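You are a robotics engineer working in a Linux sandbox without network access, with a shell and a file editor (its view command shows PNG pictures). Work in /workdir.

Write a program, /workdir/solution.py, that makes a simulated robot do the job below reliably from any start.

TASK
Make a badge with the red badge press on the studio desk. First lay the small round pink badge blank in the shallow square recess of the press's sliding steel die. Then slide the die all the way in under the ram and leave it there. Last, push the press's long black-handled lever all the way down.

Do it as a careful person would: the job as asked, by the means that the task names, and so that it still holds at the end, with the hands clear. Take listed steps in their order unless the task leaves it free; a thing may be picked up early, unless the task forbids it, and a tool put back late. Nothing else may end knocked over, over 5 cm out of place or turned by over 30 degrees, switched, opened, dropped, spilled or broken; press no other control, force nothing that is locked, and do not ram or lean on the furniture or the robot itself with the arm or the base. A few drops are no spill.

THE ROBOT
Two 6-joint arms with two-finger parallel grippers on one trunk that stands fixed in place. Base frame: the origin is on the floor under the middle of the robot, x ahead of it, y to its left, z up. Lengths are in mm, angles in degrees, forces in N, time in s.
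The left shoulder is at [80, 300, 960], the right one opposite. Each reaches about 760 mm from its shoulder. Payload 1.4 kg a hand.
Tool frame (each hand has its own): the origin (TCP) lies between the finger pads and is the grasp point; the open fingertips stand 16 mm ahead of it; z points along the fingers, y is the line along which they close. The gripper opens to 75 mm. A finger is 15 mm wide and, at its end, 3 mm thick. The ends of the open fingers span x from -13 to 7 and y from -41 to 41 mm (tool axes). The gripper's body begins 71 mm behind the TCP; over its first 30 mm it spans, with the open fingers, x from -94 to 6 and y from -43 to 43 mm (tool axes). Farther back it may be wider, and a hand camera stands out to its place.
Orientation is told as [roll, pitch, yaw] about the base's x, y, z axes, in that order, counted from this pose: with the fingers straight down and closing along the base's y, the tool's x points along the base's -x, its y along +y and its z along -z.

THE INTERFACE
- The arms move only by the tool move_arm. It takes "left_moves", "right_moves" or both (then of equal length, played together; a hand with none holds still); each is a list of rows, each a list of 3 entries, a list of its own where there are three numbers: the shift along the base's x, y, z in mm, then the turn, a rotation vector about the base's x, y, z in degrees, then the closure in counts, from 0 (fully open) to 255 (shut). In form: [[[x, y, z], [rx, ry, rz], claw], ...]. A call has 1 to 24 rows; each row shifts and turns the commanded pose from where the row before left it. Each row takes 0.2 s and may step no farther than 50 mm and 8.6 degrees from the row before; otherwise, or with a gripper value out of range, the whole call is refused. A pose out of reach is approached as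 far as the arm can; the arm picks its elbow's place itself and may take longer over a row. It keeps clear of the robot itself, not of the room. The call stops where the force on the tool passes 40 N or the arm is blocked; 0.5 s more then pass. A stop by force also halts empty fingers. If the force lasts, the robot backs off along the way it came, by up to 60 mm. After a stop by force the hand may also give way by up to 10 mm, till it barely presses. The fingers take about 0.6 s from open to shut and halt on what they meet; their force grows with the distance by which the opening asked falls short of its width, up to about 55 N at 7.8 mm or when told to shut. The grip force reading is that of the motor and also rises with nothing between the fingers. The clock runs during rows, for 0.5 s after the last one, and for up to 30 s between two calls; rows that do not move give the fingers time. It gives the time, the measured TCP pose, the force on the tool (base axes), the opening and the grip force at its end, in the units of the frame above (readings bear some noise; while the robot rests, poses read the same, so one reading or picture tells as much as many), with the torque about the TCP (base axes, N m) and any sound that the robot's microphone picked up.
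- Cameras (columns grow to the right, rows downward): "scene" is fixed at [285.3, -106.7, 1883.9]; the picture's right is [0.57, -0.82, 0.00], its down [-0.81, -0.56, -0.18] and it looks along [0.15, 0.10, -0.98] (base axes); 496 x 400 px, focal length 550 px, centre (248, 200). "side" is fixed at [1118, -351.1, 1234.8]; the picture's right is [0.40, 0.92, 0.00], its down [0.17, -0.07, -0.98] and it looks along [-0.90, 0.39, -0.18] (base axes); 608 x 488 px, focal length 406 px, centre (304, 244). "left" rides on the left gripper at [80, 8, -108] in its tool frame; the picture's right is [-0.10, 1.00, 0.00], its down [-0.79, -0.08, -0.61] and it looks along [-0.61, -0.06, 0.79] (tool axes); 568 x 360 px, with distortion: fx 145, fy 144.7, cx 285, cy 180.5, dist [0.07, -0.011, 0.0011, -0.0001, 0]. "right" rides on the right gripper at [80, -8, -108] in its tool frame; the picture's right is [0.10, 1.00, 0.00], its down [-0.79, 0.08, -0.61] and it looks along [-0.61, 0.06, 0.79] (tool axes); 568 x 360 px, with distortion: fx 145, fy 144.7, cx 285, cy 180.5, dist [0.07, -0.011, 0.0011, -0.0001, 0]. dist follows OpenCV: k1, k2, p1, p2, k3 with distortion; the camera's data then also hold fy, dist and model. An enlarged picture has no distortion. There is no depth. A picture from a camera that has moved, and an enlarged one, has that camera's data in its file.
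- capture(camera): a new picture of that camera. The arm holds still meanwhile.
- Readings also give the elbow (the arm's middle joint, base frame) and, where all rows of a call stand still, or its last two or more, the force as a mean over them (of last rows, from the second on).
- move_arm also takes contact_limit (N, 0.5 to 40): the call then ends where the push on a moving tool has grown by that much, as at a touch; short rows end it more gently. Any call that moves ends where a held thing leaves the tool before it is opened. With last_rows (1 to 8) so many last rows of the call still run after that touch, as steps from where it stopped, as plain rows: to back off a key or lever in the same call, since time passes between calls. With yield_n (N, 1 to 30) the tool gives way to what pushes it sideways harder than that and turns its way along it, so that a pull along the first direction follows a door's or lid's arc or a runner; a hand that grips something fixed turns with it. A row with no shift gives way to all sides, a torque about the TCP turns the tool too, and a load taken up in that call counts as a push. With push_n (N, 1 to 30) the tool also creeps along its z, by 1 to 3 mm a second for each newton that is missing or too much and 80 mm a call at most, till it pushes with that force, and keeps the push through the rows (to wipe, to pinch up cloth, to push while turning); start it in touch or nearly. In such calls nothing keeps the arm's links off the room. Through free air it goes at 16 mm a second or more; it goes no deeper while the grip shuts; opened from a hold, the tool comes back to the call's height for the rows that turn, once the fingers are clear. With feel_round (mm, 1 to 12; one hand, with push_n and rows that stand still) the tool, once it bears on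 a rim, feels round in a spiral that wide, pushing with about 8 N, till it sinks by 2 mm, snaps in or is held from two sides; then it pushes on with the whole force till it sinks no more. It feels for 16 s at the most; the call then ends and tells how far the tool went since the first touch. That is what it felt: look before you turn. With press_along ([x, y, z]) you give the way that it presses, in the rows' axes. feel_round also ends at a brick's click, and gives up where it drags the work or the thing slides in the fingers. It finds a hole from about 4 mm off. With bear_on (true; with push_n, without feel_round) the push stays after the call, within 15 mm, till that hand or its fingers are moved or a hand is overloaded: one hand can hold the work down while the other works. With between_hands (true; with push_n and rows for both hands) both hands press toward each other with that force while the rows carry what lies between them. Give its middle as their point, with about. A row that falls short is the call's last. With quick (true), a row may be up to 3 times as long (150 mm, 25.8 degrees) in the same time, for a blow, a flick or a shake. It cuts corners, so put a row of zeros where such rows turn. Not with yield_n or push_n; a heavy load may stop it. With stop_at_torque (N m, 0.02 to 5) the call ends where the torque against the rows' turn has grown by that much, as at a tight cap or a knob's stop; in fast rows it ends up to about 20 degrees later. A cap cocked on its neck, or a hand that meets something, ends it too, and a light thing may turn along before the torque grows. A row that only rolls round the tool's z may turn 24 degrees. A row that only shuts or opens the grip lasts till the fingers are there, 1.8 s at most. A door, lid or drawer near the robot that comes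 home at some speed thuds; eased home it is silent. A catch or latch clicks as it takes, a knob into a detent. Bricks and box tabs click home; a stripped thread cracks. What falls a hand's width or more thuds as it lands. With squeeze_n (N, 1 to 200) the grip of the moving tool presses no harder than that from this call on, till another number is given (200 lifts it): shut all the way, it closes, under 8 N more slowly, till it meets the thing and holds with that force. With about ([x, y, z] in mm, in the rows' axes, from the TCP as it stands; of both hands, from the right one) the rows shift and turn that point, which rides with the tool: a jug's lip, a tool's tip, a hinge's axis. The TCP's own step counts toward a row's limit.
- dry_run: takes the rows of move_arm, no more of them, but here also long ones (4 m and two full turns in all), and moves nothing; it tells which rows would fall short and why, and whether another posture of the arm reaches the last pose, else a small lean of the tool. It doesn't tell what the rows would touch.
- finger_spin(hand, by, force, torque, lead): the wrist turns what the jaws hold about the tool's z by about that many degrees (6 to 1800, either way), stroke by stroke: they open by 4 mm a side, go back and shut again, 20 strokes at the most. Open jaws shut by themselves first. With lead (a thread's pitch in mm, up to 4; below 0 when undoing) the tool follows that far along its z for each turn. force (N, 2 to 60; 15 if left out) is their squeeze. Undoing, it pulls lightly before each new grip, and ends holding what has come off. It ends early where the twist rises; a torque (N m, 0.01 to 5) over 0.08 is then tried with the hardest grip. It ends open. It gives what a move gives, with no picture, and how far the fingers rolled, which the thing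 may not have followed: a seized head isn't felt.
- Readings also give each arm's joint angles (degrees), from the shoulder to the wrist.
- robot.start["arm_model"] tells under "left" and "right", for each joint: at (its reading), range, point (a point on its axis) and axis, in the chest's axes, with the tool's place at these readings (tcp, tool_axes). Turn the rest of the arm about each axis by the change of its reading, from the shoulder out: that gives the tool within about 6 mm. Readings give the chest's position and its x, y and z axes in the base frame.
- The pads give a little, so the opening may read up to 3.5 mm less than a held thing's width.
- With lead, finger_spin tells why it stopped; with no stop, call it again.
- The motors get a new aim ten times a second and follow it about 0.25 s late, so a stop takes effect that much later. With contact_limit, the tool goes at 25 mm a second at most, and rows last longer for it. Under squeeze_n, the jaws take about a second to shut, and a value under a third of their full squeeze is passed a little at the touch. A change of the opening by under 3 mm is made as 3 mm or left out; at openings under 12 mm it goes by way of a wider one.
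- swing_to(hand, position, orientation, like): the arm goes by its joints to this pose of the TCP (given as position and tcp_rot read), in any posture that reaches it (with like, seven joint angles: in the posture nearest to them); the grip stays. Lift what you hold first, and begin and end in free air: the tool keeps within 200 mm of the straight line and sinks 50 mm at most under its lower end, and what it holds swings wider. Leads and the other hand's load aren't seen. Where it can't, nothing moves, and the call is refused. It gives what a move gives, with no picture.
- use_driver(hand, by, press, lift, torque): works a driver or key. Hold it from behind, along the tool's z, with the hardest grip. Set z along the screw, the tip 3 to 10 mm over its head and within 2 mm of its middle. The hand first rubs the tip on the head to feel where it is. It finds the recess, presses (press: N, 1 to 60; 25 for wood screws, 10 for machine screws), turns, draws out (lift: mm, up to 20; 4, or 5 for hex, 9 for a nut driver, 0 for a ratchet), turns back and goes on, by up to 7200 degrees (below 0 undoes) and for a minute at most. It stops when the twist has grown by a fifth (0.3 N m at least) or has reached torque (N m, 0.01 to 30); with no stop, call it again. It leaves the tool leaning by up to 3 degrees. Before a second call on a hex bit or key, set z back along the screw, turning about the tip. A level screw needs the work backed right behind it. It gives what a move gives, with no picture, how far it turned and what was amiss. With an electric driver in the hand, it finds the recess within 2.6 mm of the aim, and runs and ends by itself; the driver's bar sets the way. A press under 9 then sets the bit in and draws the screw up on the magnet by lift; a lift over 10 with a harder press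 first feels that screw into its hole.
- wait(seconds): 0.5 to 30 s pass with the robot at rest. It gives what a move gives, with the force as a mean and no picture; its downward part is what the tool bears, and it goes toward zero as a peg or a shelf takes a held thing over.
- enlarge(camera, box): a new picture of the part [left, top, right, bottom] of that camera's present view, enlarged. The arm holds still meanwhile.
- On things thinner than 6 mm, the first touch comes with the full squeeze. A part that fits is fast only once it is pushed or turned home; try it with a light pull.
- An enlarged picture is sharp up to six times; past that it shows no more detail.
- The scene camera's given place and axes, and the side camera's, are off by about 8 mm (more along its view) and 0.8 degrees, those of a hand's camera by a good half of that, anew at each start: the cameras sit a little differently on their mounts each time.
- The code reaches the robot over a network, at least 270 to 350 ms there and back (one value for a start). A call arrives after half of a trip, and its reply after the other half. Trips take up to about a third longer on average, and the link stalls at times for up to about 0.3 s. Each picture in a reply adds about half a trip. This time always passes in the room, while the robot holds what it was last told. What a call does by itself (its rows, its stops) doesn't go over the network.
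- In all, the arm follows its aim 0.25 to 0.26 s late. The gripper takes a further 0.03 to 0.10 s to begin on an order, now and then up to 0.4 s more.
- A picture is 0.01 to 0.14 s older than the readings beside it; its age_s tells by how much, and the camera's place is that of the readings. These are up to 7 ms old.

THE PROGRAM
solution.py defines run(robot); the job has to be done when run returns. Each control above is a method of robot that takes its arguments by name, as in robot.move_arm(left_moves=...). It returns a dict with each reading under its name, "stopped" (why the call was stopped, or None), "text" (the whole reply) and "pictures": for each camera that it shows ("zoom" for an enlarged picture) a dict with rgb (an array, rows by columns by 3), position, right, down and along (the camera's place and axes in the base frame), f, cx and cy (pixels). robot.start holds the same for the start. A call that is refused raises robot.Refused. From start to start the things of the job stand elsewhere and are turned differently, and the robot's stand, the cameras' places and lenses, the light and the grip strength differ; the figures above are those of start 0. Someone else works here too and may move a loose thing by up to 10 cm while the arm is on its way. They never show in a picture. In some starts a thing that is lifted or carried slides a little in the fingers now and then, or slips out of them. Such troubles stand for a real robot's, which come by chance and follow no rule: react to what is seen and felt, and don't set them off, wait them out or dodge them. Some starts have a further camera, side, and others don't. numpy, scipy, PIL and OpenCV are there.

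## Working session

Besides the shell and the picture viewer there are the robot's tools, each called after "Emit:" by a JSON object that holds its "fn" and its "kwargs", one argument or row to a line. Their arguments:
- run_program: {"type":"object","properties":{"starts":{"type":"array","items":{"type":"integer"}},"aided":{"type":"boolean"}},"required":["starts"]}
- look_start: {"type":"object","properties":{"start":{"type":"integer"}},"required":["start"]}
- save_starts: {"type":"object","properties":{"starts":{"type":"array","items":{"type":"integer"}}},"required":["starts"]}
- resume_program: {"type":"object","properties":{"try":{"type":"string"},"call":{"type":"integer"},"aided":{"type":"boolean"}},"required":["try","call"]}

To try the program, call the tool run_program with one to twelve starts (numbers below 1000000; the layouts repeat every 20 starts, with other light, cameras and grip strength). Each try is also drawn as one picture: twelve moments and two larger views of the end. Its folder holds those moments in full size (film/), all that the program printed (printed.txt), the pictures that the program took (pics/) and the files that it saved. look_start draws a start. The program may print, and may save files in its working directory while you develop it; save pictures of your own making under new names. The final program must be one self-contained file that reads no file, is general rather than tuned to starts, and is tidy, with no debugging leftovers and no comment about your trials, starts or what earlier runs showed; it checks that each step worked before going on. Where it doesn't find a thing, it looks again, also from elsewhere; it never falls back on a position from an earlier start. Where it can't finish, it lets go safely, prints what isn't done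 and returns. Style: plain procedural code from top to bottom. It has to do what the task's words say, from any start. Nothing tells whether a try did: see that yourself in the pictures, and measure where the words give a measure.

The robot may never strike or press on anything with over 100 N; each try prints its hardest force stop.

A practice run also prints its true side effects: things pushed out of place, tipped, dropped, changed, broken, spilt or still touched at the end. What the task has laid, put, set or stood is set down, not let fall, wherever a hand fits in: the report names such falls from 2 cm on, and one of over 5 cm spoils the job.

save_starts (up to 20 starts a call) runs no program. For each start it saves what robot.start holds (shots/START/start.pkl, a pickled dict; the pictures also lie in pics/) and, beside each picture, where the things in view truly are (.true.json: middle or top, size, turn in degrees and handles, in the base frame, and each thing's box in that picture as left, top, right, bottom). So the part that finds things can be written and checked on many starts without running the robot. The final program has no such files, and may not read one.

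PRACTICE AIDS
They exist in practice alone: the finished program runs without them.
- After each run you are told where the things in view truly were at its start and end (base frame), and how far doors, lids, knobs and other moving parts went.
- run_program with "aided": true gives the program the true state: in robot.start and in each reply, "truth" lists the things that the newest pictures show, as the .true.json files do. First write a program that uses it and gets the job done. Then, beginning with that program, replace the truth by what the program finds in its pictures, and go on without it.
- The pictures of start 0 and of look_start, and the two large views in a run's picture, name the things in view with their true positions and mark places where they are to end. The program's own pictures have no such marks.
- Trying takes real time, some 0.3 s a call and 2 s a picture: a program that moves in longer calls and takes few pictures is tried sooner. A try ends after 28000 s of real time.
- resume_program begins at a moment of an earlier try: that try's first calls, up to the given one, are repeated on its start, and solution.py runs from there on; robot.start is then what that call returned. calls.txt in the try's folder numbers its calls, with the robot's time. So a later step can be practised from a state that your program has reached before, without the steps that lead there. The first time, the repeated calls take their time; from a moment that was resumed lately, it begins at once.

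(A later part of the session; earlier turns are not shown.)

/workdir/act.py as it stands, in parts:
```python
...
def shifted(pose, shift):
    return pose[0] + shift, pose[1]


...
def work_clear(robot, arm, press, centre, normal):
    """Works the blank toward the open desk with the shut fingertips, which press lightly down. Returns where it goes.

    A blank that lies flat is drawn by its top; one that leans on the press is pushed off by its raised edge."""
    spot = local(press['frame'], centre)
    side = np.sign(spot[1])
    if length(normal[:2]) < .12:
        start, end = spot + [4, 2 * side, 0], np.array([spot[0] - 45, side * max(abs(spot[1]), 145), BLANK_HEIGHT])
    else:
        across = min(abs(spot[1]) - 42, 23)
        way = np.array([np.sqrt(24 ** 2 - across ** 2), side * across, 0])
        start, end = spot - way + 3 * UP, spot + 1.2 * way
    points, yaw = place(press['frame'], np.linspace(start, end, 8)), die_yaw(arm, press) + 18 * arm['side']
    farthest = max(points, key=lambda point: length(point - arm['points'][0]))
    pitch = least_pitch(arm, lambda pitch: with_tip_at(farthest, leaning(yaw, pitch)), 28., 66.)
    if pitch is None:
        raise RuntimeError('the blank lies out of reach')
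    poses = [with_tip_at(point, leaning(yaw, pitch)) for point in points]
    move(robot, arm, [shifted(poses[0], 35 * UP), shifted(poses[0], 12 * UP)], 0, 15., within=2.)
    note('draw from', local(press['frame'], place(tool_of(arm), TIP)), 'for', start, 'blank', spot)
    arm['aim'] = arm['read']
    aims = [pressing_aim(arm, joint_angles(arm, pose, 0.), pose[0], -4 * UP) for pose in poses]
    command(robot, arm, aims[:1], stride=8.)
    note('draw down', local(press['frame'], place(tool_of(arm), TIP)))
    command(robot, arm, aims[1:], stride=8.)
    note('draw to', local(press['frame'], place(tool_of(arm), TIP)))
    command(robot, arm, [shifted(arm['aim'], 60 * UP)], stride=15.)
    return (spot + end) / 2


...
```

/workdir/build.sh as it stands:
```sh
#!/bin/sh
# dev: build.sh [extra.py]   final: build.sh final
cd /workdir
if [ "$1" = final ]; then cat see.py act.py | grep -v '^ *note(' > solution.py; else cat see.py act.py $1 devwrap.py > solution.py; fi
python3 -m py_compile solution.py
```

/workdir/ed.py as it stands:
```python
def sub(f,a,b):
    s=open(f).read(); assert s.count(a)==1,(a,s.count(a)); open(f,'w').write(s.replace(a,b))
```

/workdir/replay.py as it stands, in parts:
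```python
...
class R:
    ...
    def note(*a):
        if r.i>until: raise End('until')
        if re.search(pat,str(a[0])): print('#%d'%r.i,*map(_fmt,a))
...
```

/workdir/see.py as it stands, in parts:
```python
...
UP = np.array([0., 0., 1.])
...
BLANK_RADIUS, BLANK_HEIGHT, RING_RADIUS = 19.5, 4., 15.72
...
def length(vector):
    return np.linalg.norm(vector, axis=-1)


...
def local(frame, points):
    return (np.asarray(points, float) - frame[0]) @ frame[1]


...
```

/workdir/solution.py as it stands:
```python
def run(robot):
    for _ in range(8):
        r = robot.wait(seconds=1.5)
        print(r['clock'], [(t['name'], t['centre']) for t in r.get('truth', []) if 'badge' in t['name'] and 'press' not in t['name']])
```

```bash
cd /workdir; cat see.py
```

```text
"""Makes a badge: lays the blank in the die's recess, slides the die under the ram, pushes the lever down.

Lengths are in mm, angles in degrees, forces in N. A pose or frame is a pair (position, rotation matrix).
The press frame has its origin under the middle of the base, u along the slide, v to the left and z up.
"""
import cv2
import numpy as np
from scipy.optimize import least_squares
from scipy.spatial.transform import Rotation

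UP = np.array([0., 0., 1.])
DOWNWARD = np.diag([-1., 1., -1.])

# The things of the job.
BLANK_RADIUS, BLANK_HEIGHT, RING_RADIUS = 19.5, 4., 15.72
DIE_U, DIE_TOP, DIE_TRAVEL = -80.15, 39.95, 115.
RECESS_U, RECESS_DEPTH, RECESS_PLAY = -79.9, 3., 1.1
KNOB_U, KNOB_TOP = -135.15, 61.9
PIVOT_U, PIVOT_Z, LEVER_LENGTH = 102., 190., 231.
LEVER_UP, LEVER_DOWN = 55., 3.8  # the lever's rise at rest, and with the ram on the blank
RED, STEEL, BLACK, WOOD, NOTHING = range(5)

# In tool axes: the corner on which a forward-leaning fingertip touches down, and its end as the hand's camera sees it.
TIP, APEX = np.array([7., 0., 16.]), np.array([5., 0., 15.1])
# The joints' stiffness in N mm/rad, from the shoulder to the wrist, and the most that a push may bend one of them.
STIFFNESS, MOST_GIVE = np.array([80e3, 80e3, 80e3, 10e3, 10e3, 10e3]), 9.5
# The elbow's angle when the arm is stretched.
STRETCHED = 14.
# A turn of the joints that takes the hand a little up, and is wider than the play that their friction leaves.
DETOUR = np.array([1., -3.5, 2.5, -2., 0., 0.])
# The fingers' opening round the blank, their flattest lean at the desk, and how deep they fork the lever's handle.
OPENING, FLATTEST, FORK_DEPTH = 54., 50., 56.


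# ---------------------------------------------------------------- geometry

def turn(vector):
    return Rotation.from_rotvec(np.asarray(vector, float), degrees=True).as_matrix()


def twist(rotation):
    return Rotation.from_matrix(rotation).as_rotvec(degrees=True)


def length(vector):
    return np.linalg.norm(vector, axis=-1)


def unit(vector):
    return vector / np.maximum(length(vector), 1e-9)[..., None]


def heading(vector):
    return np.degrees(np.arctan2(vector[1], vector[0]))


def tilt_to(normal):
    """The shortest rotation that takes the vertical to this normal."""
    axis = np.cross(UP, normal)
    return turn(axis / max(length(axis), 1e-15) * np.degrees(np.arctan2(length(axis), normal[2])))


def place(frame, points):
    return frame[0] + np.asarray(points, float) @ frame[1].T


def local(frame, points):
    return (np.asarray(points, float) - frame[0]) @ frame[1]


def circle(centre, normal, radius, angles):
    flat = np.c_[np.cos(angles), np.sin(angles), 0 * angles]
    return centre + np.multiply.outer(radius, flat @ tilt_to(normal).T)


# ---------------------------------------------------------------- pictures

def eye_of(picture):
    """The camera's pose; its axes are the picture's right, down and along."""
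    u, _, vt = np.linalg.svd(np.array([picture['right'], picture['down'], picture['along']]).T)
    return np.array(picture['position'], float), u @ vt


def pixels(picture, eye, points):
    seen = local(eye, points)
    xy = seen[..., :2] / np.maximum(seen[..., 2:], 1e-3)
    if 'dist' in picture:
        r2 = np.minimum((xy ** 2).sum(-1, keepdims=True), 6.)
        xy = xy * (1 + picture['dist'][0] * r2 + picture['dist'][1] * r2 ** 2)
    return xy * [picture['f'], picture.get('fy', picture['f'])] + [picture['cx'] - .5, picture['cy'] - .5]


def ray_of(picture, eye, pixel):
    """The line of sight through a pixel of a picture that has no distortion."""
    xy = (np.asarray(pixel) + .5 - [picture['cx'], picture['cy']]) / picture['f']
    return unit(eye[1] @ np.r_[xy, 1.])


def inside(picture, px, margin=2):
    rows, columns = picture['rgb'].shape[:2]
    return ((px > margin) & (px < np.array([columns, rows]) - 1 - margin)).all(-1)


def sample(image, px):
    grid = px.reshape(len(px), -1, 2).astype(np.float32)
    values = cv2.remap(image, grid[..., 0], grid[..., 1], cv2.INTER_LINEAR, borderMode=cv2.BORDER_REPLICATE)
    return values.reshape(px.shape[:-1])


def channels(picture):
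    """Redness, in which the desk is neutral, and brightness."""
    rgb = picture['rgb'].astype(np.float32)
    return rgb @ np.float32([1, -2, 1]), rgb.mean(2)


def pinkness(rgb):
    logs = np.log(rgb.astype(np.float32) + 5)
    red, blue = logs[..., 0] - logs[..., 1], logs[..., 2] - logs[..., 1]
    return np.clip(np.minimum(np.minimum(red - .15, .95 - red), blue + .48) / .16, 0, 1)


def top_view(picture, eye, image, height, corner, size, step):
    """The image laid out on a level plane; columns run along x and rows along y."""
    x, y = np.meshgrid(corner[0] + step * np.arange(size[0]), corner[1] + step * np.arange(size[1]))
    points = np.stack([x, y, np.full(x.shape, height)], -1)
    px = pixels(picture, eye, points)
    return sample(image, px) * (inside(picture, px, 0) & (unit(points - eye[0]) @ eye[1][:, 2] > .35))


# ---------------------------------------------------------------- seeing the press

def press_parts(slide):
    """Boxes (low corner, high corner, rounding, colour, outline points per edge) and upright posts."""
    die = DIE_U + slide
    boxes = [((-140, -75, 0), (140, 75, 16), 4, RED, (90, 50, 6)),
             ((-130.1, 36.4, 16), (70.5, 44.15, 24), 1, STEEL, (70, 3, 2)),
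             ((-130.1, -44.15, 16), (70.5, -36.4, 24), 1, STEEL, (70, 3, 2)),
             ((die - 33.65, -33.65, 16), (die + 33.65, 33.65, DIE_TOP), 2, STEEL, (30, 30, 8)),
             ((die - 62.05, -11.7, 28), (die - 33.65, 11.7, 38), 1.5, BLACK, (10, 8, 2)),
             ((81, -21.7, 16), (125, 21.7, 190), 4, RED, (8, 8, 30)),
             ((15.3, -21.9, 115.6), (85, 21.9, 150), 4, RED, (12, 8, 8))]
    posts = [(KNOB_U + slide, 7.8, 38, KNOB_TOP, BLACK), (35, 24, 60, 80, STEEL), (35, 8, 80, 180, STEEL)]
    return boxes, posts


def first_hit(parts, origin, rays, skip=-1):
    """Distance to, and colour of, the first part that each ray meets."""
    rays = np.where(np.abs(rays) < 1e-9, 1e-9, rays)
    far = np.where(rays[:, 2] < 0, -origin[2] / rays[:, 2], 1e6)
    colour = np.where(rays[:, 2] < 0, WOOD, NOTHING)
    spans = []
    for low, high, _, kind, _ in parts[0]:
        a, b = (low - origin) / rays, (high - origin) / rays
        spans.append((np.minimum(a, b).max(1), np.maximum(a, b).min(1), kind))
    for u, radius, bottom, top, kind in parts[1]:
        offset, square = origin[:2] - [u, 0], (rays[:, :2] ** 2).sum(1)
        middle = -rays[:, :2] @ offset / square
        half = np.sqrt(np.maximum(middle ** 2 - (offset @ offset - radius ** 2) / square, 0))
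        a, b = (bottom - origin[2]) / rays[:, 2], (top - origin[2]) / rays[:, 2]
        spans.append((np.maximum(middle - half, np.minimum(a, b)), np.minimum(middle + half, np.maximum(a, b)), kind))
    for number, (near, back, kind) in enumerate(spans):
        hit = (near < back) & (near > 0) & (near < far) & (skip != number)
        far, colour = np.where(hit, near, far), np.where(hit, kind, colour)
    return far, colour


def outline(parts, origin):
    """Points on the parts' outlines as seen from origin, with outward normals, part numbers and colours."""
    pieces = []

    def add(points, normals, number, kind, keep):
        pieces.append((points[keep], normals[keep], np.full(keep.sum(), number), np.full(keep.sum(), kind)))

    for number, (low, high, rounding, kind, counts) in enumerate(parts[0]):
        ends = {-1: np.array(low) + rounding, 1: np.array(high) - rounding}
        for axis, a, b in ((0, 1, 2), (1, 0, 2), (2, 0, 1)):
            for side_a, side_b in ((-1, -1), (-1, 1), (1, -1), (1, 1)):
                if kind == STEEL and (axis == 2 or side_b < 0 or origin[2] < high[2]):
                    continue
                points = np.linspace(ends[-1], ends[1], 2 * counts[axis] + 1)[1::2]
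                points[:, a], points[:, b] = ends[side_a][a], ends[side_b][b]
                normals = unit(np.cross(np.eye(3)[axis], points - origin))
                normals *= np.sign(normals[:, a] * side_a + normals[:, b] * side_b)[:, None]
                keep = (normals[:, a] * side_a >= 0) & (normals[:, b] * side_b >= 0)
                add(points + rounding * normals, normals, number, kind, keep)
    u, radius, bottom, top, kind = parts[1][0]
    towards = (origin - [u, 0, 0]) * [1, 1, 0]
    sine = min(radius / length(towards), 1)
    for side in (-1, 1):
        normal = unit(towards) * sine + side * np.cross(UP, unit(towards)) * np.sqrt(1 - sine ** 2)
        points = np.linspace([u, 0, bottom + 3], [u, 0, top - 3], 10) + radius * normal
        add(points, np.tile(normal, (10, 1)), len(parts[0]), kind, np.ones(10, bool))
    radial = circle(0, UP, 1., np.linspace(0, 2 * np.pi, 24, endpoint=False))
    points = [u, 0, top - 1] + (radius - 1) * radial
    normals = unit(np.cross(np.cross(UP, radial), points - origin))
    normals *= np.sign((normals * (radial + UP)).sum(1))[:, None]
    add(points + normals, normals, len(parts[0]), kind, ((normals * radial).sum(1) >= 0) & (normals[:, 2] >= 0))
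    return [np.concatenate(column) for column in zip(*pieces)]


def visible_edges(picture, eye, parts):
    """The outline points in view, their normals, what changes outward (1 redder, -1 less red, 2 brighter) and
    which of them slide with the die."""
    points, normals, numbers, kinds = outline(parts, eye[0])
    px = pixels(picture, eye, points)
    keep = inside(picture, px, 4) & (unit(points - eye[0]) @ eye[1][:, 2] > .3)
    if 'hidden' in picture:
        keep &= sample(picture['hidden'], px) < .5
    behind = []
    for offset in (-1.5, 0, 1.5, 3):
        far, colour = first_hit(parts, eye[0], unit(points + offset * normals - eye[0]), numbers)
        keep &= far > length(points - eye[0]) - 2
        behind.append(colour)
    back = behind[2]
    change = np.select([(kinds != RED) & (back == RED), (kinds == RED) & (back == WOOD),
                        (kinds == BLACK) & ((back == STEEL) | (back == WOOD))], [1, -1, 2])
    keep &= (behind[1] == back) & (behind[3] == back) & (change != 0)
    return points[keep], normals[keep], change[keep], np.isin(numbers[keep], (3, 4, 7))


def trace_edges(picture, eye, points, normals, change, reach):
    """Where the picture shows each edge within reach pixels, the direction across it, and whether it does."""
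    red, light = channels(picture)
    if reach > 6:
        red = 120 * red / (light + 25)
    px = pixels(picture, eye, points)
    along = unit(pixels(picture, eye, points + .2 * np.cross(normals, unit(points - eye[0]))) - px)
    across = along[:, ::-1] * [1, -1]
    across *= np.sign((across * (pixels(picture, eye, points + .2 * normals) - px)).sum(1))[:, None]
    steps = np.arange(-reach - 3, reach + 3.01, .5)
    grid = (px[:, None, None] + steps[:, None, None] * across[:, None, None]
            + np.arange(-2, 3)[:, None] * along[:, None, None])
    profile = np.where((change == 2)[:, None], sample(light, grid).mean(2),
                       sample(red, grid).mean(2) * np.sign(change)[:, None])
    taps = np.arange(-6, 7) * .5
    kernel = taps * np.exp(-taps ** 2 / 2.88)
    slope = cv2.filter2D(profile.astype(np.float32), -1, np.float32(kernel / (kernel @ taps))[None])[:, 6:-6]
    steps = steps[6:-6]
    best = np.argmax(slope * np.exp(-.5 * (steps / reach) ** 2), 1)
    peak = np.clip(best, 1, len(steps) - 2)
    a, b, c = (slope[np.arange(len(peak)), peak + k] for k in (-1, 0, 1))
    offset = steps[peak] + .5 * np.clip((a - c) / np.minimum(2 * (a - 2 * b + c), -1e-6), -1, 1)
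    return px + offset[:, None] * across, across, (best == peak) & (b > 2.5)


def aim_at_press(picture, eye, parts, span):
    """Turns the camera by up to span degrees so that the model lies best on the picture."""
    points, normals, change, _ = visible_edges(picture, eye, parts)
    points, normals, change = points[change != 2], normals[change != 2], change[change != 2]
    if len(points) < 20:
        return eye
    red, light = channels(picture)
    distance = np.median(length(points - eye[0]))
    image = cv2.GaussianBlur(red / (light + 25), (0, 0), max(1.5 * picture['f'] / distance, .7))
    pairs = np.stack([points + 3 * normals, points - 3 * normals], 1)
    angles = np.arange(-span, span + .01, np.degrees(2.5 / distance))
    best = (-1, eye)
    for spin in Rotation.from_rotvec([(a, b, c) for a in angles for b in angles for c in (-5, -2.5, 0, 2.5, 5)],
                                     degrees=True).as_matrix():
        px = pixels(picture, (eye[0], eye[1] @ spin), pairs)
        values = sample(image, px)
        score = (np.tanh(3 * (values[:, 0] - values[:, 1]) * change) * inside(picture, px).all(1)).mean()
        if score > best[0]:
            best = (score, (eye[0], eye[1] @ spin))
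    return best[1]


def fit_press(picture, camera, frame, slide, reaches, span=0, level=0.):
    """Fits the press's model to a picture. Returns its frame, the die's slide and the share of the edges that fit."""
    eye = local(frame, camera[0]), frame[1].T @ camera[1]
    if span:
        eye = aim_at_press(picture, eye, press_parts(slide), span)
    for reach in reaches:
        points, normals, change, sliding = visible_edges(picture, eye, press_parts(slide))
        if len(points) < 40:
            return frame, slide, 0.
        found, across, good = trace_edges(picture, eye, points, normals, change, reach)
        pivot = points.mean(0)

        def moved_eye(x):
            spin = turn(x[:3])
            return pivot + spin @ (eye[0] - pivot) + x[3:6], spin @ eye[1]

        def misses(x):
            trial = moved_eye(x)
            px = pixels(picture, trial, points + np.outer(sliding, [x[6] * (reach < 6), 0, 0]))
            slant = np.degrees(camera[1] @ trial[1].T @ UP)[:2]
            return np.r_[((px - found) * across).sum(1)[good], .3 * x, np.tile(slant * level, 20)]

        fit = least_squares(misses, np.zeros(7), loss='cauchy', f_scale=max(reach / 6, .5))
        eye, slide = moved_eye(fit.x), slide + fit.x[6]
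    fits = np.zeros(len(points), bool)
    fits[good] = np.abs(fit.fun[:good.sum()]) < 1
    rotation = camera[1] @ eye[1].T
    return (camera[0] - rotation @ eye[0], rotation), slide, min(fits.mean(), .2 + fits[sliding].sum() / max(sliding.sum(), 20))


def press_guesses(picture, palest):
    """Frames in which the red base, with the steel die on it, matches a picture from afar; the best come first."""
    red, light = channels(picture)
    image = np.clip((red / (light + 25) - palest) / palest, 0, 1)
    step, corner = 5., np.array([0., -900.])
    x, y = np.meshgrid(*[step * np.arange(-36, 37)] * 2)
    matches = []
    for height in np.arange(650., 851., 40.):
        top = top_view(picture, eye_of(picture), image, height + 20, corner, (220, 360), step)
        for yaw in range(-180, 180, 5):
            u, v, _ = np.tensordot(turn([0, 0, -yaw]), [x, y, 0 * x], 1)
            pattern = np.select([(abs(u - DIE_U) < 38) & (abs(v) < 44), (abs(u) < 140) & (abs(v) < 75),
                                 (abs(u) < 165) & (abs(v) < 100)], [-1.5, 1., -1.])
            scores = cv2.filter2D(top, -1, np.float32(pattern))
            row, column = np.unravel_index(scores.argmax(), scores.shape)
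            matches.append((scores.max(), np.r_[corner + step * np.array([column, row]), height], yaw))
    matches.sort(key=lambda match: -match[0])
    frames = []
    for _, origin, yaw in matches:
        rotation = turn([0, 0, yaw])
        if all(length(origin - other[0]) > 35 or rotation[:, 0] @ other[1][:, 0] < .9 for other in frames):
            frames.append((origin, rotation))
        if len(frames) == 8:
            break
    return frames


def press_from_afar(picture, palest):
    """The best fit of the press to a fixed camera's picture, in which its red is no paler than this."""
    fits = [fit_press(picture, eye_of(picture), guess, 0., (8, 5, 4, 3, 2), level=1.)
            for guess in press_guesses(picture, palest)]
    return max(fits, key=lambda fit: fit[2])


# ---------------------------------------------------------------- seeing the blank

def blank_guesses(picture, eye, height, count=3):
    """Places at this height where a pink patch of the blank's size shows; the best come first."""
    step, corner = 3., np.array([100., -750.])
    top = top_view(picture, eye, pinkness(picture['rgb']), height, corner, (270, 500), step)
    radius = np.hypot(*np.meshgrid(*[step * np.arange(-13, 14)] * 2))
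    disc, rim = radius < 17, (radius > 25) & (radius < 38)
    scores = cv2.filter2D(top, -1, np.float32(disc / disc.sum() - rim / rim.sum()))
    guesses = []
    while len(guesses) < count and scores.max() > .15:
        row, column = np.unravel_index(scores.argmax(), scores.shape)
        guesses.append(np.r_[corner + step * np.array([column, row]), height])
        cv2.circle(scores, (int(column), int(row)), 14, 0, -1)
    return guesses


def match_ring(picture, eye, centre, normal, slant):
    """Searches an enlarged picture for the blank's printed ring, at about this distance and within this slant."""
    distance = local(eye, centre)[2]
    size = RING_RADIUS * picture['f'] / distance
    kernel = cv2.getStructuringElement(cv2.MORPH_ELLIPSE, (int(size / 10) * 2 + 3,) * 2)
    rgb = cv2.GaussianBlur(picture['rgb'].astype(np.float32), (0, 0), .8)
    ground = cv2.morphologyEx(rgb, cv2.MORPH_CLOSE, kernel)
    dark = np.clip((ground - rgb)[..., 0] / (ground[..., 0] + 10) - .03, 0, .15) / .15 * pinkness(ground)
    shrink = min(24 / size, 1)
    dark = cv2.resize(cv2.dilate(dark, np.ones((int(1.5 / shrink),) * 2)), None, fx=shrink, fy=shrink,
                      interpolation=cv2.INTER_AREA)
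    dark = cv2.GaussianBlur(dark, (0, 0), .6)
    angles = np.linspace(0, 2 * np.pi, 90, endpoint=False)
    tilts = np.linspace(-slant, slant, min(int(slant / 2) + 1, 13))
    best = (-1,)
    for scale in (.85, .92, 1., 1.08, 1.17):
        for trial in [turn([a, b, 0]) @ normal for a in tilts for b in tilts]:
            ring = pixels(picture, eye, circle(centre, trial, RING_RADIUS * scale, angles))
            cells = np.clip(np.rint((ring - pixels(picture, eye, centre)) * shrink), -40, 40).astype(int) + 40
            pattern = np.zeros((81, 81), np.float32)
            np.add.at(pattern, (cells[:, 1], cells[:, 0]), 1 / len(angles))
            scores = cv2.filter2D(dark, -1, pattern, borderType=cv2.BORDER_CONSTANT)
            if scores.max() > best[0]:
                best = (scores.max(), np.unravel_index(scores.argmax(), scores.shape)[::-1], scale, trial)
    _, cell, scale, trial = best
    ray = ray_of(picture, eye, (np.array(cell) + .5) / shrink - .5)
    spin = Rotation.align_vectors([ray], [unit(centre - eye[0])])[0].as_matrix()
    return eye[0] + ray * length(centre - eye[0]) / scale, spin @ trial


def fit_ring(picture, eye, centre, normal, firm=.02):
    """Fits the printed ring. Returns the middle of the blank's top, its normal and the share in view that fits."""
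    red = picture['rgb'][..., 0].astype(np.float32)
    angles = np.linspace(0, 2 * np.pi, 120, endpoint=False)
    rows, first = np.arange(len(angles)), normal
    for reach in (2.5, 2., 1.5, 1.):
        radii = RING_RADIUS + np.arange(-reach - 1.5, reach + 1.51, .1)
        grid = pixels(picture, eye, circle(centre, normal, radii, angles)).transpose(1, 0, 2)
        profile = cv2.GaussianBlur(sample(red, grid), (0, 0), 3, sigmaY=.7)
        beside = np.minimum(profile[:, :-30], profile[:, 30:])
        depth = (beside - profile[:, 15:-15]) / (beside + 10)
        dip = np.argmax(depth, 1) + 15
        dip += np.argmin(profile[rows[:, None], dip[:, None] + np.arange(-4, 5)], 1) - 4
        a, b, c = (profile[rows, dip + k] for k in (-2, 0, 2))
        radius = radii[dip] + .2 * np.clip((a - c) / np.maximum(2 * (a - 2 * b + c), 1e-6), -1, 1)
        shown = inside(picture, grid).all(1)
        if 'hidden' in picture:
            shown &= sample(picture['hidden'], grid[rows, dip]) < .5
        good = shown & (depth.max(1) > .05)
        if good.sum() < 20:
            return centre, normal, 0.
        found = pixels(picture, eye, centre + radius[:, None] * circle(0, normal, 1., angles))[good]
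        along = unit(pixels(picture, eye, circle(centre, normal, RING_RADIUS, angles[good] + .01))
                     - pixels(picture, eye, circle(centre, normal, RING_RADIUS, angles[good])))

        def misses(x):
            trial = turn([x[3], x[4], 0]) @ normal
            gaps = pixels(picture, eye, circle(centre + x[:3], trial, RING_RADIUS, angles[good])) - found
            return np.r_[gaps[:, 0] * along[:, 1] - gaps[:, 1] * along[:, 0],
                         np.degrees(trial - first) * firm, x[:3] * .02]

        fit = least_squares(misses, np.zeros(5), loss='cauchy', f_scale=max(reach - .6, .4))
        centre, normal = centre + fit.x[:3], turn([fit.x[3], fit.x[4], 0]) @ normal
    return centre, normal, (np.abs(fit.fun[:-6]) < .8).sum() / max(shown.sum(), 70)


# ---------------------------------------------------------------- seeing the hand

def hand_hulls(width):
    """Corners, in tool axes, of convex shapes that hold the two fingers and the gripper's body."""
    sections = ((17, -6, 6, 0, 3.5), (-20, -30, 7, -1, 11), (-71, -94, 7, -3, 26))
    fingers = [np.array([[x, side * (width / 2 + y), z] for z, *spans in sections for x in spans[:2] for y in spans[2:]])
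               for side in (-1, 1)]
    return fingers + [np.array([[x, y, z] for x in (-94, 8) for y in (-50, 50) for z in (-71, -105)])]


def cover(picture, eye, shapes, margin):
    """Marks the pixels behind these convex shapes as hidden."""
    hidden = picture.setdefault('hidden', np.zeros(picture['rgb'].shape[:2], np.float32))
    for corners in shapes:
        hull = cv2.convexHull(np.clip(pixels(picture, eye, corners), -5000, 5000).astype(np.int32))
        cv2.fillConvexPoly(hidden, hull, 1)
        cv2.polylines(hidden, [hull], True, 1, 1 + 2 * margin)


def fingertips(width):
    return np.array([APEX + [0, side * (width / 2 + 1.3), 0] for side in (-1, 1)])


def find_tips(picture, backdrop, eye, tool, width):
    """The fingertips' pixels, told from a like picture with the fingers elsewhere; None where they don't stand out."""
    red, behind = (cv2.GaussianBlur(p['rgb'][..., 0].astype(np.float32), (0, 0), .8) for p in (picture, backdrop))
    behind = cv2.erode(behind, np.ones((9, 9)))
    expected = pixels(picture, eye, place(tool, fingertips(width)))
    across = unit(expected[1] - expected[0])
    scale = length(expected[1] - expected[0]) / (width + 2.6)
    ahead = across[::-1] * [1, -1]
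    ahead *= np.sign(ahead @ (expected.mean(0) - pixels(picture, eye, place(tool, [-10, 0, -10]))))
    px = np.stack(np.meshgrid(np.arange(red.shape[1]), np.arange(red.shape[0])), -1)
    found = []
    for guess in expected:
        forward, sideways = (px - guess) @ ahead / scale, (px - guess) @ across / scale
        window = (np.abs(sideways) < 16) & (forward > -20) & (forward < 16)
        core = window & (red < .55 * behind)
        if core.sum() < 100:
            return None
        dark = np.median(red[core])
        mask = window & (red < .6 * dark + .4 * behind) & (behind > 1.5 * dark)
        _, labels, stats, _ = cv2.connectedComponentsWithStats(np.uint8(mask))
        finger = labels == 1 + np.argmax(stats[1:, cv2.CC_STAT_AREA])
        end = forward[finger].max()
        middle = sideways[finger & (forward > end - 1.2)].mean()
        if behind[np.hypot(forward - end, sideways - middle) < 4].min() < 1.7 * dark:
            return None
        found.append(guess + scale * (end * ahead + middle * across))
    return np.array(found)


# ---------------------------------------------------------------- seeing what stands round the press

def clutter_in(picture, frame, shapes):
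    """Points (u, v) on the outlines of the dark, bulky things on the desk, leaving out these convex shapes."""
    camera = eye_of(picture)
    handle = place(frame, [[u, v, z] for u in (-50, -10) for v in (-60, 60) for z in (360, 400)])
    cover(picture, camera, shapes + [handle], 6)
    eye, step, corner = (local(frame, camera[0]), frame[1].T @ camera[1]), 3., np.array([-450., -450.])
    red, hidden = (top_view(picture, eye, image, 0., corner, (300, 300), step)
                   for image in (picture['rgb'][..., 0].astype(np.float32) + 1, picture['hidden']))
    dark = np.uint8((red > 0) & (red < .4 * np.percentile(red[red > 0], 80)) & (hidden < .5))
    dark = cv2.morphologyEx(dark, cv2.MORPH_OPEN, np.ones((3, 3)))
    outlines = [line[::2, 0] for line in cv2.findContours(dark, cv2.RETR_EXTERNAL, cv2.CHAIN_APPROX_NONE)[0]
                if cv2.contourArea(line) * step ** 2 > 2500]
    return corner + step * np.vstack(outlines + [np.zeros((0, 2))])
```

```bash
cd /workdir; ls runs | tail -20; cat lg.sh; cat devwrap.py; cat x_drop.py; cat brief.py
```

```text
026_start129
031_start204
031_start205
031_start206
031_start212
031_start217
031_start251
032_start205
032_start206
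032_start251
033_start208
033_start222
033_start227
033_start237
033_start251
034_start208
034_start222
034_start237
034_start251
035_start222
#!/bin/sh
# compact log view: lg.sh run [from] [to]   (T=1 keeps the truth lines, S=1 the stations)
pat=" ring \| held \| P0 "; [ -z "$T" ] && pat="$pat\| truth "; [ -z "$S" ] && pat="$pat\| station "; [ -n "$A" ] && pat="NOTHING"
sed 's/\[[4-6][0-9][0-9].0, -*[0-9]*.0, 840.0\]//; s/left hand out of reach, approached as far as the arm can/OOR/; s/; the commanded pose is now the measured one//; s/\.0,/,/g; s/ press span / P/; s/ share//; s/\(\.[0-9]\)[0-9]\([] ]\)/\1\2/g' runs/$1/out.txt | grep -v "$pat" | awk -v a=${2:-0} -v b=${3:-9999} '{n=substr($1,2)+0; if(n>=a && n<=b) print}' | cut -c1-130


# ---- development wrapper (not part of the final program)
import pickle, traceback
_LOG, _OUT = [], []
def _fmt(x):
    if isinstance(x, np.ndarray): return '[' + ' '.join('%.2f' % v for v in x.ravel()) + ']'
    if isinstance(x, (float, np.floating)): return '%.2f' % x
    return str(x)
def note(*a):
    if not _OUT: _OUT.append(open('out.txt', 'w'))
    print('#%d' % (len(_LOG) - 1), *map(_fmt, a), file=_OUT[0], flush=True)
class _Spy:
    def __init__(s, robot): s._r = robot; s.start = robot.start; s.Refused = robot.Refused; _LOG.append(('start', {}, robot.start)); s.last = None
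    def __getattr__(s, name):
        def call(**k):
            r = getattr(s._r, name)(**k); _LOG.append((name, k, r))
            extra = [x[:140] for x in r['text'].split('\n') if x.startswith(('stopped', 'heard')) or 'out of reach' in x]
            if extra: note('  !!', extra)
            t = {t['name']: t for t in r.get('truth') or []}
            if name == 'move_arm' and 'badge blank' in t:
                b = t['badge blank']; now = (b['centre'], b.get('tilt'), t.get('badge press die', {}).get('now'), t.get('badge press lever', {}).get('now'), t.get('badge press', {}).get('centre'))
                if now != s.last: note('  truth', r['clock'], *now)
                s.last = now
            return r
        return call
_run = run
def run(robot):
    try: _run(_Spy(robot))
    except Exception: note(traceback.format_exc()); print(traceback.format_exc()[-300:])
    finally: pickle.dump(_LOG, open('log.pkl', 'wb'))

_carry, _dropped = carry_to_die, []
def carry_to_die(robot, arm, press):
    if _dropped: return _carry(robot, arm, press)
    _dropped.append(1)
    k = int(abs(robot.start['pictures']['scene']['position'][0]) * 10) % 6
    spot = [[-110, 88, 42], [-100, 70, 56], [-95, 52, 56], [-90, 30, 57], [-84, 6, 50], [-115, 100, 34]][k]
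    note('DROP at', spot)
    frame, tool = press['frame'], tool_of(arm)
    way = [[-125, 115, 26]] + ([[-110, 88, 42], [-100, 70, 56]] if spot[1] < 70 else []) + [spot]
    rotation = leaning(die_yaw(arm, press), np.degrees(np.arccos(-tool[1][2, 2]))) if spot[1] < 40 else tool[1]
    move(robot, arm, [with_tip_at(place(frame, s), tool[1] if s is not spot else rotation) for s in way], stride=20., within=3.)
    set_fingers(robot, arm, OPENING)
    return False
import sys,re,glob
for run in sys.argv[1:]:
  for d in sorted(glob.glob(f'runs/{run}*'),key=lambda d:(d.split('_')[0],int(d.split('start')[1]))):
    T=open(d+'/out.txt').read().split('\n');n=lambda k:sum(k in l for l in T)
    sh=[float(m[1]) for l in T for m in [re.search(r'press span \d+ share (\S+)',l)] if m]
    seats=[re.sub(r'.*seat ','',l) for l in T if ' seat ' in l]
    stops=[l for l in T if ' stop force' in l]
    print(d[5:],'tips',n(' tips '),'find',len(seats)-1,'grasp',n('grasp error'),'picks',n(' closed '),'place',n('place error'),'knob',n(' knob '),'fork',n(' fork '),'minshare',min(sh or [0]),'seat',seats[-1:] ,'F',stops[-1].split()[3:6:2] if stops else '', *[l[:110] for l in T if '!!' in l or 'Error' in l][:4],sep=' ')
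```

```bash
cd /workdir; T=1 ./lg.sh 034_start251 | tail -150 | cut -c1-120
```

```text
#1 afar [623.8 -132.6 740.9] 0.95
#2   truth 4.9 [628, 181, 747.0] 0 0.0 -0.0 None
#4 blank afar scene [626.8 183.4 743.4] 1.00
#5   truth 9.5 [628, 181, 747.0] 0 0.0 -0.0 
#5 travel [-119.6 11.7 131.7] miss [2.0 4.1 4.2] elbow 50.90
#6 P10 0.9 slide 0.1 shift [8.3 -0.0 6.9] turn [0.6 -0.2 -0.1]
#8 travel [-239.0 125.4 45.4] miss [0.6 -1.1 4.2] elbow 61.30
#12 tips True True
#12 lens [-0.1 0.3 5.6 0.1] res [1.1 0.3 -1.0 -0.7 -0.4 0.0 0.3 0.3]
#12 turn 0.0 pitch 44.0 margin 8.0 room 93.6 95.10
#16 travel [-241.8 211.0 61.3] miss [-1.3 0.4 -3.5] elbow 87.50
#17 seat [-149.4 226.6 -38.1] tilt 0.88
#17 turn 0.0 pitch 44.0 margin 8.0 room 98.0 96.79
#17 turn 0.0 pitch 44.0 margin 8.0 room 98.0 96.79
#20 grasp error [5.0 -1.4 9.4] slope -0.5 trail [0.0 0.0 0.0] elbow 83.10
#22 grasp error [-1.6 -1.2 -0.6] slope -0.2 trail [1.5 0.6 0.6] elbow 82.50
#23   truth 36.0 [628, 182, 747.0] 0 0.0 -0.0 
#23 closed 37.20
#24   truth 37.4 [626, 182, 748.0] 1 0.0 -0.0 
#25   truth 38.6 [627, 182, 763.0] 0 0.0 -0.0 
#26 DROP at [-95, 52, 56]
#27   truth 43.1 [600, -34, 814.0] 0 0.0 -0.0 
#28   truth 44.1 [599, -34, 802.0] 1 0.0 -0.0 
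#29   truth 46.2 [602, -31, 768.0] 16 0.0 -0.0 
#33 blank afar left [680.1 -51.9 730.2] 0.39
#34 blank afar left [604.8 -140.7 674.4] 0.00
#35 blank afar left [558.4 -97.7 731.6] 0.23
#37 blank afar scene [608.9 -61.8 749.6] 0.38
#38 blank afar scene [694.0 -190.7 593.0] 0.38
#39 blank afar scene [664.3 75.9 1563.0] 0.21
#41 blank afar side [579.8 -148.1 765.7] 0.34
#42 blank afar side [598.7 -39.2 766.4] 1.00
#44 travel [-107.0 51.9 98.1] miss [1.7 -0.7 3.0] elbow 38.70
#45 P10 0.6 slide 2.0 shift [2.2 -0.4 -0.5] turn [-0.6 -1.1 0.8]
#46 seat [-15.5 58.4 -13.9] tilt 16.22
#50 draw from [-112.4 42.0 37.1] for [-110.9 42.0 29.9] blank [-93.4 58.4 26.9]
#51 draw down [-121.2 41.2 23.6]
#52   truth 85.6 [640, -23, 757.0] 32 0.0 -0.0 
#52 draw to [-80.8 71.8 16.0]
#55 travel [-103.1 76.1 98.1] miss [-1.9 1.6 -5.3] elbow 34.10
#56 P10 0.5 slide 3.4 shift [0.7 -4.8 -0.5] turn [0.2 -0.3 0.1]
#57 seat [6.1 90.1 -25.8] tilt 30.39
#61 draw from [-80.3 66.5 25.3] for [-78.5 67.1 18.0] blank [-71.7 90.1 15.0]
#62 draw down [-84.0 64.2 15.2]
#63   truth 103.5 [647, -18, 747.0] 0 0.0 -0.0 
#63 draw to [-71.4 110.2 3.7]
#68 travel [-87.8 111.6 98.1] miss [-21.1 11.1 -0.6] elbow 26.60
#70 seat [10.0 95.9 -36.1] tilt 0.05
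#74 draw from [-65.9 97.7 13.8] for [-66.0 97.9 4.8] blank [-70.0 95.9 4.8]
#75 draw down [-68.8 96.9 2.4]
#76 draw to [-107.0 127.8 -1.9]
#77 turn 0.0 pitch 46.0 margin 8.0 room 8.3 74.86
#80 travel [-112.9 113.1 61.1] miss [1.1 -1.6 3.8] elbow 55.90
#81 seat [9.2 95.7 -36.6] tilt 0.59
#83 draw from [-65.5 97.6 15.6] for [-66.8 97.7 4.2] blank [-70.8 95.7 4.2]
#84 draw down [-68.5 98.4 2.8]
#85 draw to [-106.6 132.2 -2.6]
#86 turn 0.0 pitch 46.0 margin 8.0 room 8.2 75.56
#89 travel [-113.7 113.0 61.1] miss [-0.4 -2.3 1.7] elbow 57.20
#90 seat [9.1 95.5 -36.3] tilt 0.58
#93 draw from [-65.6 97.5 16.5] for [-66.8 97.5 4.6] blank [-70.8 95.5 4.6]
#94 draw down [-68.9 97.1 2.2]
#95 draw to [-106.5 130.5 -2.3]
#96 turn 0.0 pitch 46.0 margin 8.0 room 8.1 75.59
#99 travel [-113.7 112.9 61.1] miss [0.7 -2.2 4.6] elbow 57.00
#100 seat [9.0 95.4 -36.4] tilt 0.67
#104 draw from [-68.6 97.2 14.0] for [-67.0 97.4 4.5] blank [-71.0 95.4 4.5]
#105 draw down [-69.1 97.3 1.9]
#106 draw to [-107.1 130.1 -2.3]
#107 turn 0.0 pitch 46.0 margin 8.0 room 8.1 75.73
#110 travel [-113.9 112.8 61.1] miss [-1.1 -0.2 2.2] elbow 58.60
#111 seat [8.9 95.2 -36.3] tilt 0.65
#115 draw from [-68.4 96.5 13.4] for [-67.1 97.2 4.5] blank [-71.1 95.2 4.5]
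#116 draw down [-71.0 96.1 3.0]
#117 draw to [-108.4 129.9 -1.8]
#118 turn 0.0 pitch 46.0 margin 8.0 room 8.0 75.76
#121 travel [-114.0 112.8 61.1] miss [-1.2 0.6 -1.5] elbow 58.00
#122 seat [9.1 94.8 -36.4] tilt 0.58
#125 draw from [-66.1 97.1 15.6] for [-66.9 96.8 4.5] blank [-70.9 94.8 4.5]
#126 draw down [-69.6 96.5 2.6]
#127 draw to [-107.7 130.0 -2.1]
#128 turn 0.0 pitch 46.0 margin 8.0 room 7.8 75.50
#131 travel [-113.7 112.6 61.1] miss [0.9 -1.0 2.8] elbow 56.90
#132 seat [8.7 95.4 -36.3] tilt 0.65
#136 draw from [-66.7 98.2 18.4] for [-67.3 97.4 4.5] blank [-71.3 95.4 4.5]
#137 draw down [-70.0 96.2 2.6]
#138 draw to [-107.8 129.9 -2.8]
#139 turn 0.0 pitch 46.0 margin 8.0 room 8.1 75.98
#142 travel [-114.1 112.9 61.1] miss [-1.1 -0.5 -1.0] elbow 58.80
#143 seat [9.0 95.1 -36.6] tilt 0.65
#145 draw from [-66.2 98.0 17.1] for [-66.9 97.1 4.3] blank [-70.9 95.1 4.3]
#146 draw down [-67.8 96.1 2.3]
#147 draw to [-106.3 130.0 -2.4]
#148 turn 0.0 pitch 46.0 margin 8.0 room 7.9 75.61
#151 travel [-113.8 112.7 61.1] miss [0.0 -0.0 -0.0] elbow 57.80
#152 seat [9.0 95.0 -36.4] tilt 0.65
#155 draw from [-66.1 97.3 16.2] for [-67.0 97.0 4.5] blank [-71.0 95.0 4.5]
#156 draw down [-68.9 95.9 2.5]
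#157 draw to [-108.1 129.6 -1.9]
#158 turn 0.0 pitch 46.0 margin 8.0 room 7.9 75.68
#161 travel [-113.9 112.7 61.1] miss [0.3 -2.3 2.0] elbow 57.40
#162 seat [8.7 95.4 -36.3] tilt 0.68
```

```bash
cd /workdir; for r in runs/03[1-4]*; do echo == $r; T=1 ./lg.sh ${r#runs/} | grep -A4 "draw from" | grep "draw \|truth" | head -12| cut -c1-110; done
```

```text
== runs/031_start204
== runs/031_start205
== runs/031_start206
== runs/031_start212
== runs/031_start217
== runs/031_start251
== runs/032_start205
#48 draw from [-108.9 98.7 14.8] blank [-108.7 96.3 4.4]
#49 draw down [-115.2 96.0 1.8]
#50   truth 75.5 [571, 22, 747.0] 0 0.0 -0.0 
#50 draw to [-110.7 125.3 1.3]
#51   truth 77.3 [567, 28, 747.0] 0 0.0 -0.0 
== runs/032_start206
#51 draw from [-120.1 101.5 15.2] blank [-119.5 98.9 4.3]
#52   truth 78.9 [580, -16, 747.0] 0 0.0 -0.0 
#52 draw down [-124.4 101.3 1.3]
#53   truth 81.2 [596, -10, 747.0] 0 0.0 -0.0 
#53 draw to [-118.7 122.2 1.1]
== runs/032_start251
== runs/033_start208
#56 draw from [-96.6 69.8 31.5] blank [-100.2 68.1 20.7]
#57 draw down [-101.9 68.8 19.5]
#58   truth 84.7 [549, -72, 756.0] 30 0.0 -0.0 
#58 draw to [-123.5 121.8 -1.1]
#77 draw from [-99.2 90.6 20.9] blank [-100.5 88.7 13.1]
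#78 draw down [-102.2 91.3 12.6]
#79   truth 118.1 [551, -71, 756.0] 28 0.0 -0.0 
#79 draw to [-113.7 118.7 -1.6]
== runs/033_start222
#36 draw from [-88.3 56.6 35.8] blank [-91.8 55.4 25.3]
#37 draw down [-95.9 56.8 25.6]
#38   truth 58.5 [350, 354, 768.0] 16 0.0 -0.0 
#38 draw to [-121.7 117.2 -0.4]
#47 draw from [-87.8 57.4 36.6] blank [-90.5 55.3 25.4]
#48 draw down [-93.4 55.5 26.1]
#49   truth 78.5 [351, 395, 747.0] 180 0.0 -0.0 
#49 draw to [-117.4 122.3 -0.0]
== runs/033_start227
== runs/033_start237
#56 draw from [-112.7 89.1 22.1] blank [-114.2 87.6 13.7]
#57 draw down [-119.6 90.1 9.4]
#58   truth 94.9 [609, 9, 756.0] 30 0.0 -0.0 
#58 draw to [-141.5 131.7 -1.5]
#76 draw from [-113.7 90.1 22.6] blank [-116.2 88.7 13.3]
#77 draw down [-119.8 100.9 3.4]
#78   truth 132.4 [607, 8, 757.0] 34 0.0 -0.0 
#78 draw to [-134.8 123.1 -2.1]
#96 draw from [-113.4 87.8 26.1] blank [-116.2 86.3 14.2]
#97 draw down [-119.8 96.8 3.5]
#98   truth 173.3 [606, 6, 758.0] 38 0.0 -0.0 
#98 draw to [-132.0 116.4 -2.4]
== runs/033_start251
#59 draw from [-85.2 58.8 38.1] blank [-89.6 55.2 25.6]
#60 draw down [-91.9 56.7 21.1]
#61 draw to [-110.1 104.5 -3.7]
#77 draw from [-86.6 56.6 36.0] blank [-89.5 54.8 25.7]
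#78 draw down [-93.5 59.7 20.7]
#79   truth 141.7 [604, -34, 769.0] 17 0.0 -0.0 
#79 draw to [-111.9 109.0 -3.7]
#95 draw from [-86.0 56.1 37.4] blank [-89.3 53.9 25.7]
#96 draw down [-91.6 59.7 20.4]
#97 draw to [-108.6 105.0 -4.1]
#113 draw from [-85.8 55.3 36.0] blank [-89.2 53.9 25.8]
#114 draw down [-90.8 58.7 20.3]
== runs/034_start208
#53 draw from [-96.6 71.1 31.7] for [-95.7 71.8 20.2] blank [-99.7 69.8 20.2]
#54   truth 82.8 [538, -86, 763.0] 0 0.0 -0.0 
#54 draw down [-99.7 71.5 18.9]
#55   truth 86.5 [547, -77, 758.0] 38 0.0 -0.0 
#55 draw to [-131.1 113.0 -1.7]
#62 draw from [-106.0 60.7 29.6] for [-105.9 60.5 17.9] blank [-99.1 83.5 14.9]
#63   truth 99.7 [547, -77, 758.0] 37 0.0 -0.0 
#63 draw down [-113.2 59.2 15.4]
#64   truth 102.0 [560, -68, 747.0] 0 0.0 -0.0 
#64 draw to [-102.1 92.6 4.0]
#72 draw from [-101.2 103.9 6.4] for [-97.9 103.7 4.2] blank [-101.9 101.7 4.2]
#73 draw down [-103.4 103.5 3.8]
== runs/034_start222
#35 draw from [-113.2 42.2 39.7] for [-112.6 42.0 28.7] blank [-92.2 54.6 25.7]
#36 draw down [-123.2 39.0 23.5]
#37   truth 54.3 [348, 355, 768.0] 16 0.0 -0.0 
#37 draw to [-121.2 43.2 20.7]
#38   truth 56.1 [353, 362, 767.0] 14 0.0 -0.0 
#43 draw from [-100.3 43.7 42.2] for [-100.4 44.1 31.5] blank [-93.5 67.1 28.5]
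#44 draw down [-111.3 42.5 27.8]
#45 draw to [-110.9 49.8 25.9]
#46   truth 70.7 [354, 368, 763.0] 0 0.0 -0.0 
#51 draw from [-86.8 70.3 32.4] for [-86.6 70.0 20.4] blank [-90.6 68.0 20.4]
#52 draw down [-95.7 68.4 19.1]
#53   truth 83.8 [352, 397, 747.0] 0 0.0 -0.0 
== runs/034_start237
#57 draw from [-122.6 72.9 31.5] for [-123.8 73.3 18.8] blank [-117.0 96.3 15.8]
#58 draw down [-129.9 70.3 14.9]
#59   truth 95.2 [625, 17, 747.0] 0 0.0 -0.0 
#59 draw to [-116.7 109.2 3.8]
#60   truth 97.0 [620, 22, 747.0] 0 0.0 -0.0 
== runs/034_start251
#50 draw from [-112.4 42.0 37.1] for [-110.9 42.0 29.9] blank [-93.4 58.4 26.9]
#51 draw down [-121.2 41.2 23.6]
#52   truth 85.6 [640, -23, 757.0] 32 0.0 -0.0 
#52 draw to [-80.8 71.8 16.0]
#61 draw from [-80.3 66.5 25.3] for [-78.5 67.1 18.0] blank [-71.7 90.1 15.0]
#62 draw down [-84.0 64.2 15.2]
#63   truth 103.5 [647, -18, 747.0] 0 0.0 -0.0 
#63 draw to [-71.4 110.2 3.7]
#74 draw from [-65.9 97.7 13.8] for [-66.0 97.9 4.8] blank [-70.0 95.9 4.8]
#75 draw down [-68.8 96.9 2.4]
#76 draw to [-107.0 127.8 -1.9]
#83 draw from [-65.5 97.6 15.6] for [-66.8 97.7 4.2] blank [-70.8 95.7 4.2]
```

```bash
cd /workdir; cp see.py see_v5.py; cp act.py act_v5.py; python3 - <<'E'
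from ed import sub
sub('act.py','''    """Works the blank toward the open desk with the shut fingertips, which press lightly down. Returns where it goes.

    A blank that lies flat is drawn by its top; one that leans on the press is pushed off by its raised edge."""
    spot = local(press['frame'], centre)
    side = np.sign(spot[1])
    if length(normal[:2]) < .12:
        start, end = spot + [4, 2 * side, 0], np.array([spot[0] - 45, side * max(abs(spot[1]), 145), BLANK_HEIGHT])
    else:
        across = min(abs(spot[1]) - 42, 23)
        way = np.array([np.sqrt(24 ** 2 - across ** 2), side * across, 0])
        start, end = spot - way + 3 * UP, spot + 1.2 * way
''','''    """Works the blank toward the open desk with the fingertips, which press lightly down. Returns where it goes.

    A blank that lies flat is raked by its far rim; one that leans on the press is pushed off by its raised edge."""
    spot = local(press['frame'], centre)
    side = np.sign(spot[1])
    if length(normal[:2]) < .12:
        way = np.array([-60, side * np.clip(135 - abs(spot[1]), 0, 40), 0])
        start, end, gap = spot + [26, 2 * side, 0], spot + way + [20, 0, -BLANK_HEIGHT], 20
    else:
        across = min(abs(spot[1]) - 42, 23)
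        way = np.array([np.sqrt(24 ** 2 - across ** 2), side * across, 0])
        start, end, gap = spot - way + 3 * UP, spot + 1.2 * way, 0
''')
sub('act.py',"shifted(poses[0], 12 * UP)], 0, 15., within=2.)","shifted(poses[0], 12 * UP)], gap, 15., within=2.)")
sub('act.py',"    return (spot + end) / 2\n","    return spot + .8 * way\n")
E
cat > x_wait.py <<'E'

_push = push_lever
def push_lever(robot, arm, press):
    _push(robot, arm, press)
    for _ in range(4):
        robot.wait(seconds=30)
        r = robot.capture(camera='left')
        note('after', r['clock'], [(t['name'], t.get('centre')) for t in r.get('truth') or [] if 'badge' in t['name']])
E
cat x_drop.py x_wait.py > x_both.py; ./build.sh x_both.py
```

```text
(no output)
```

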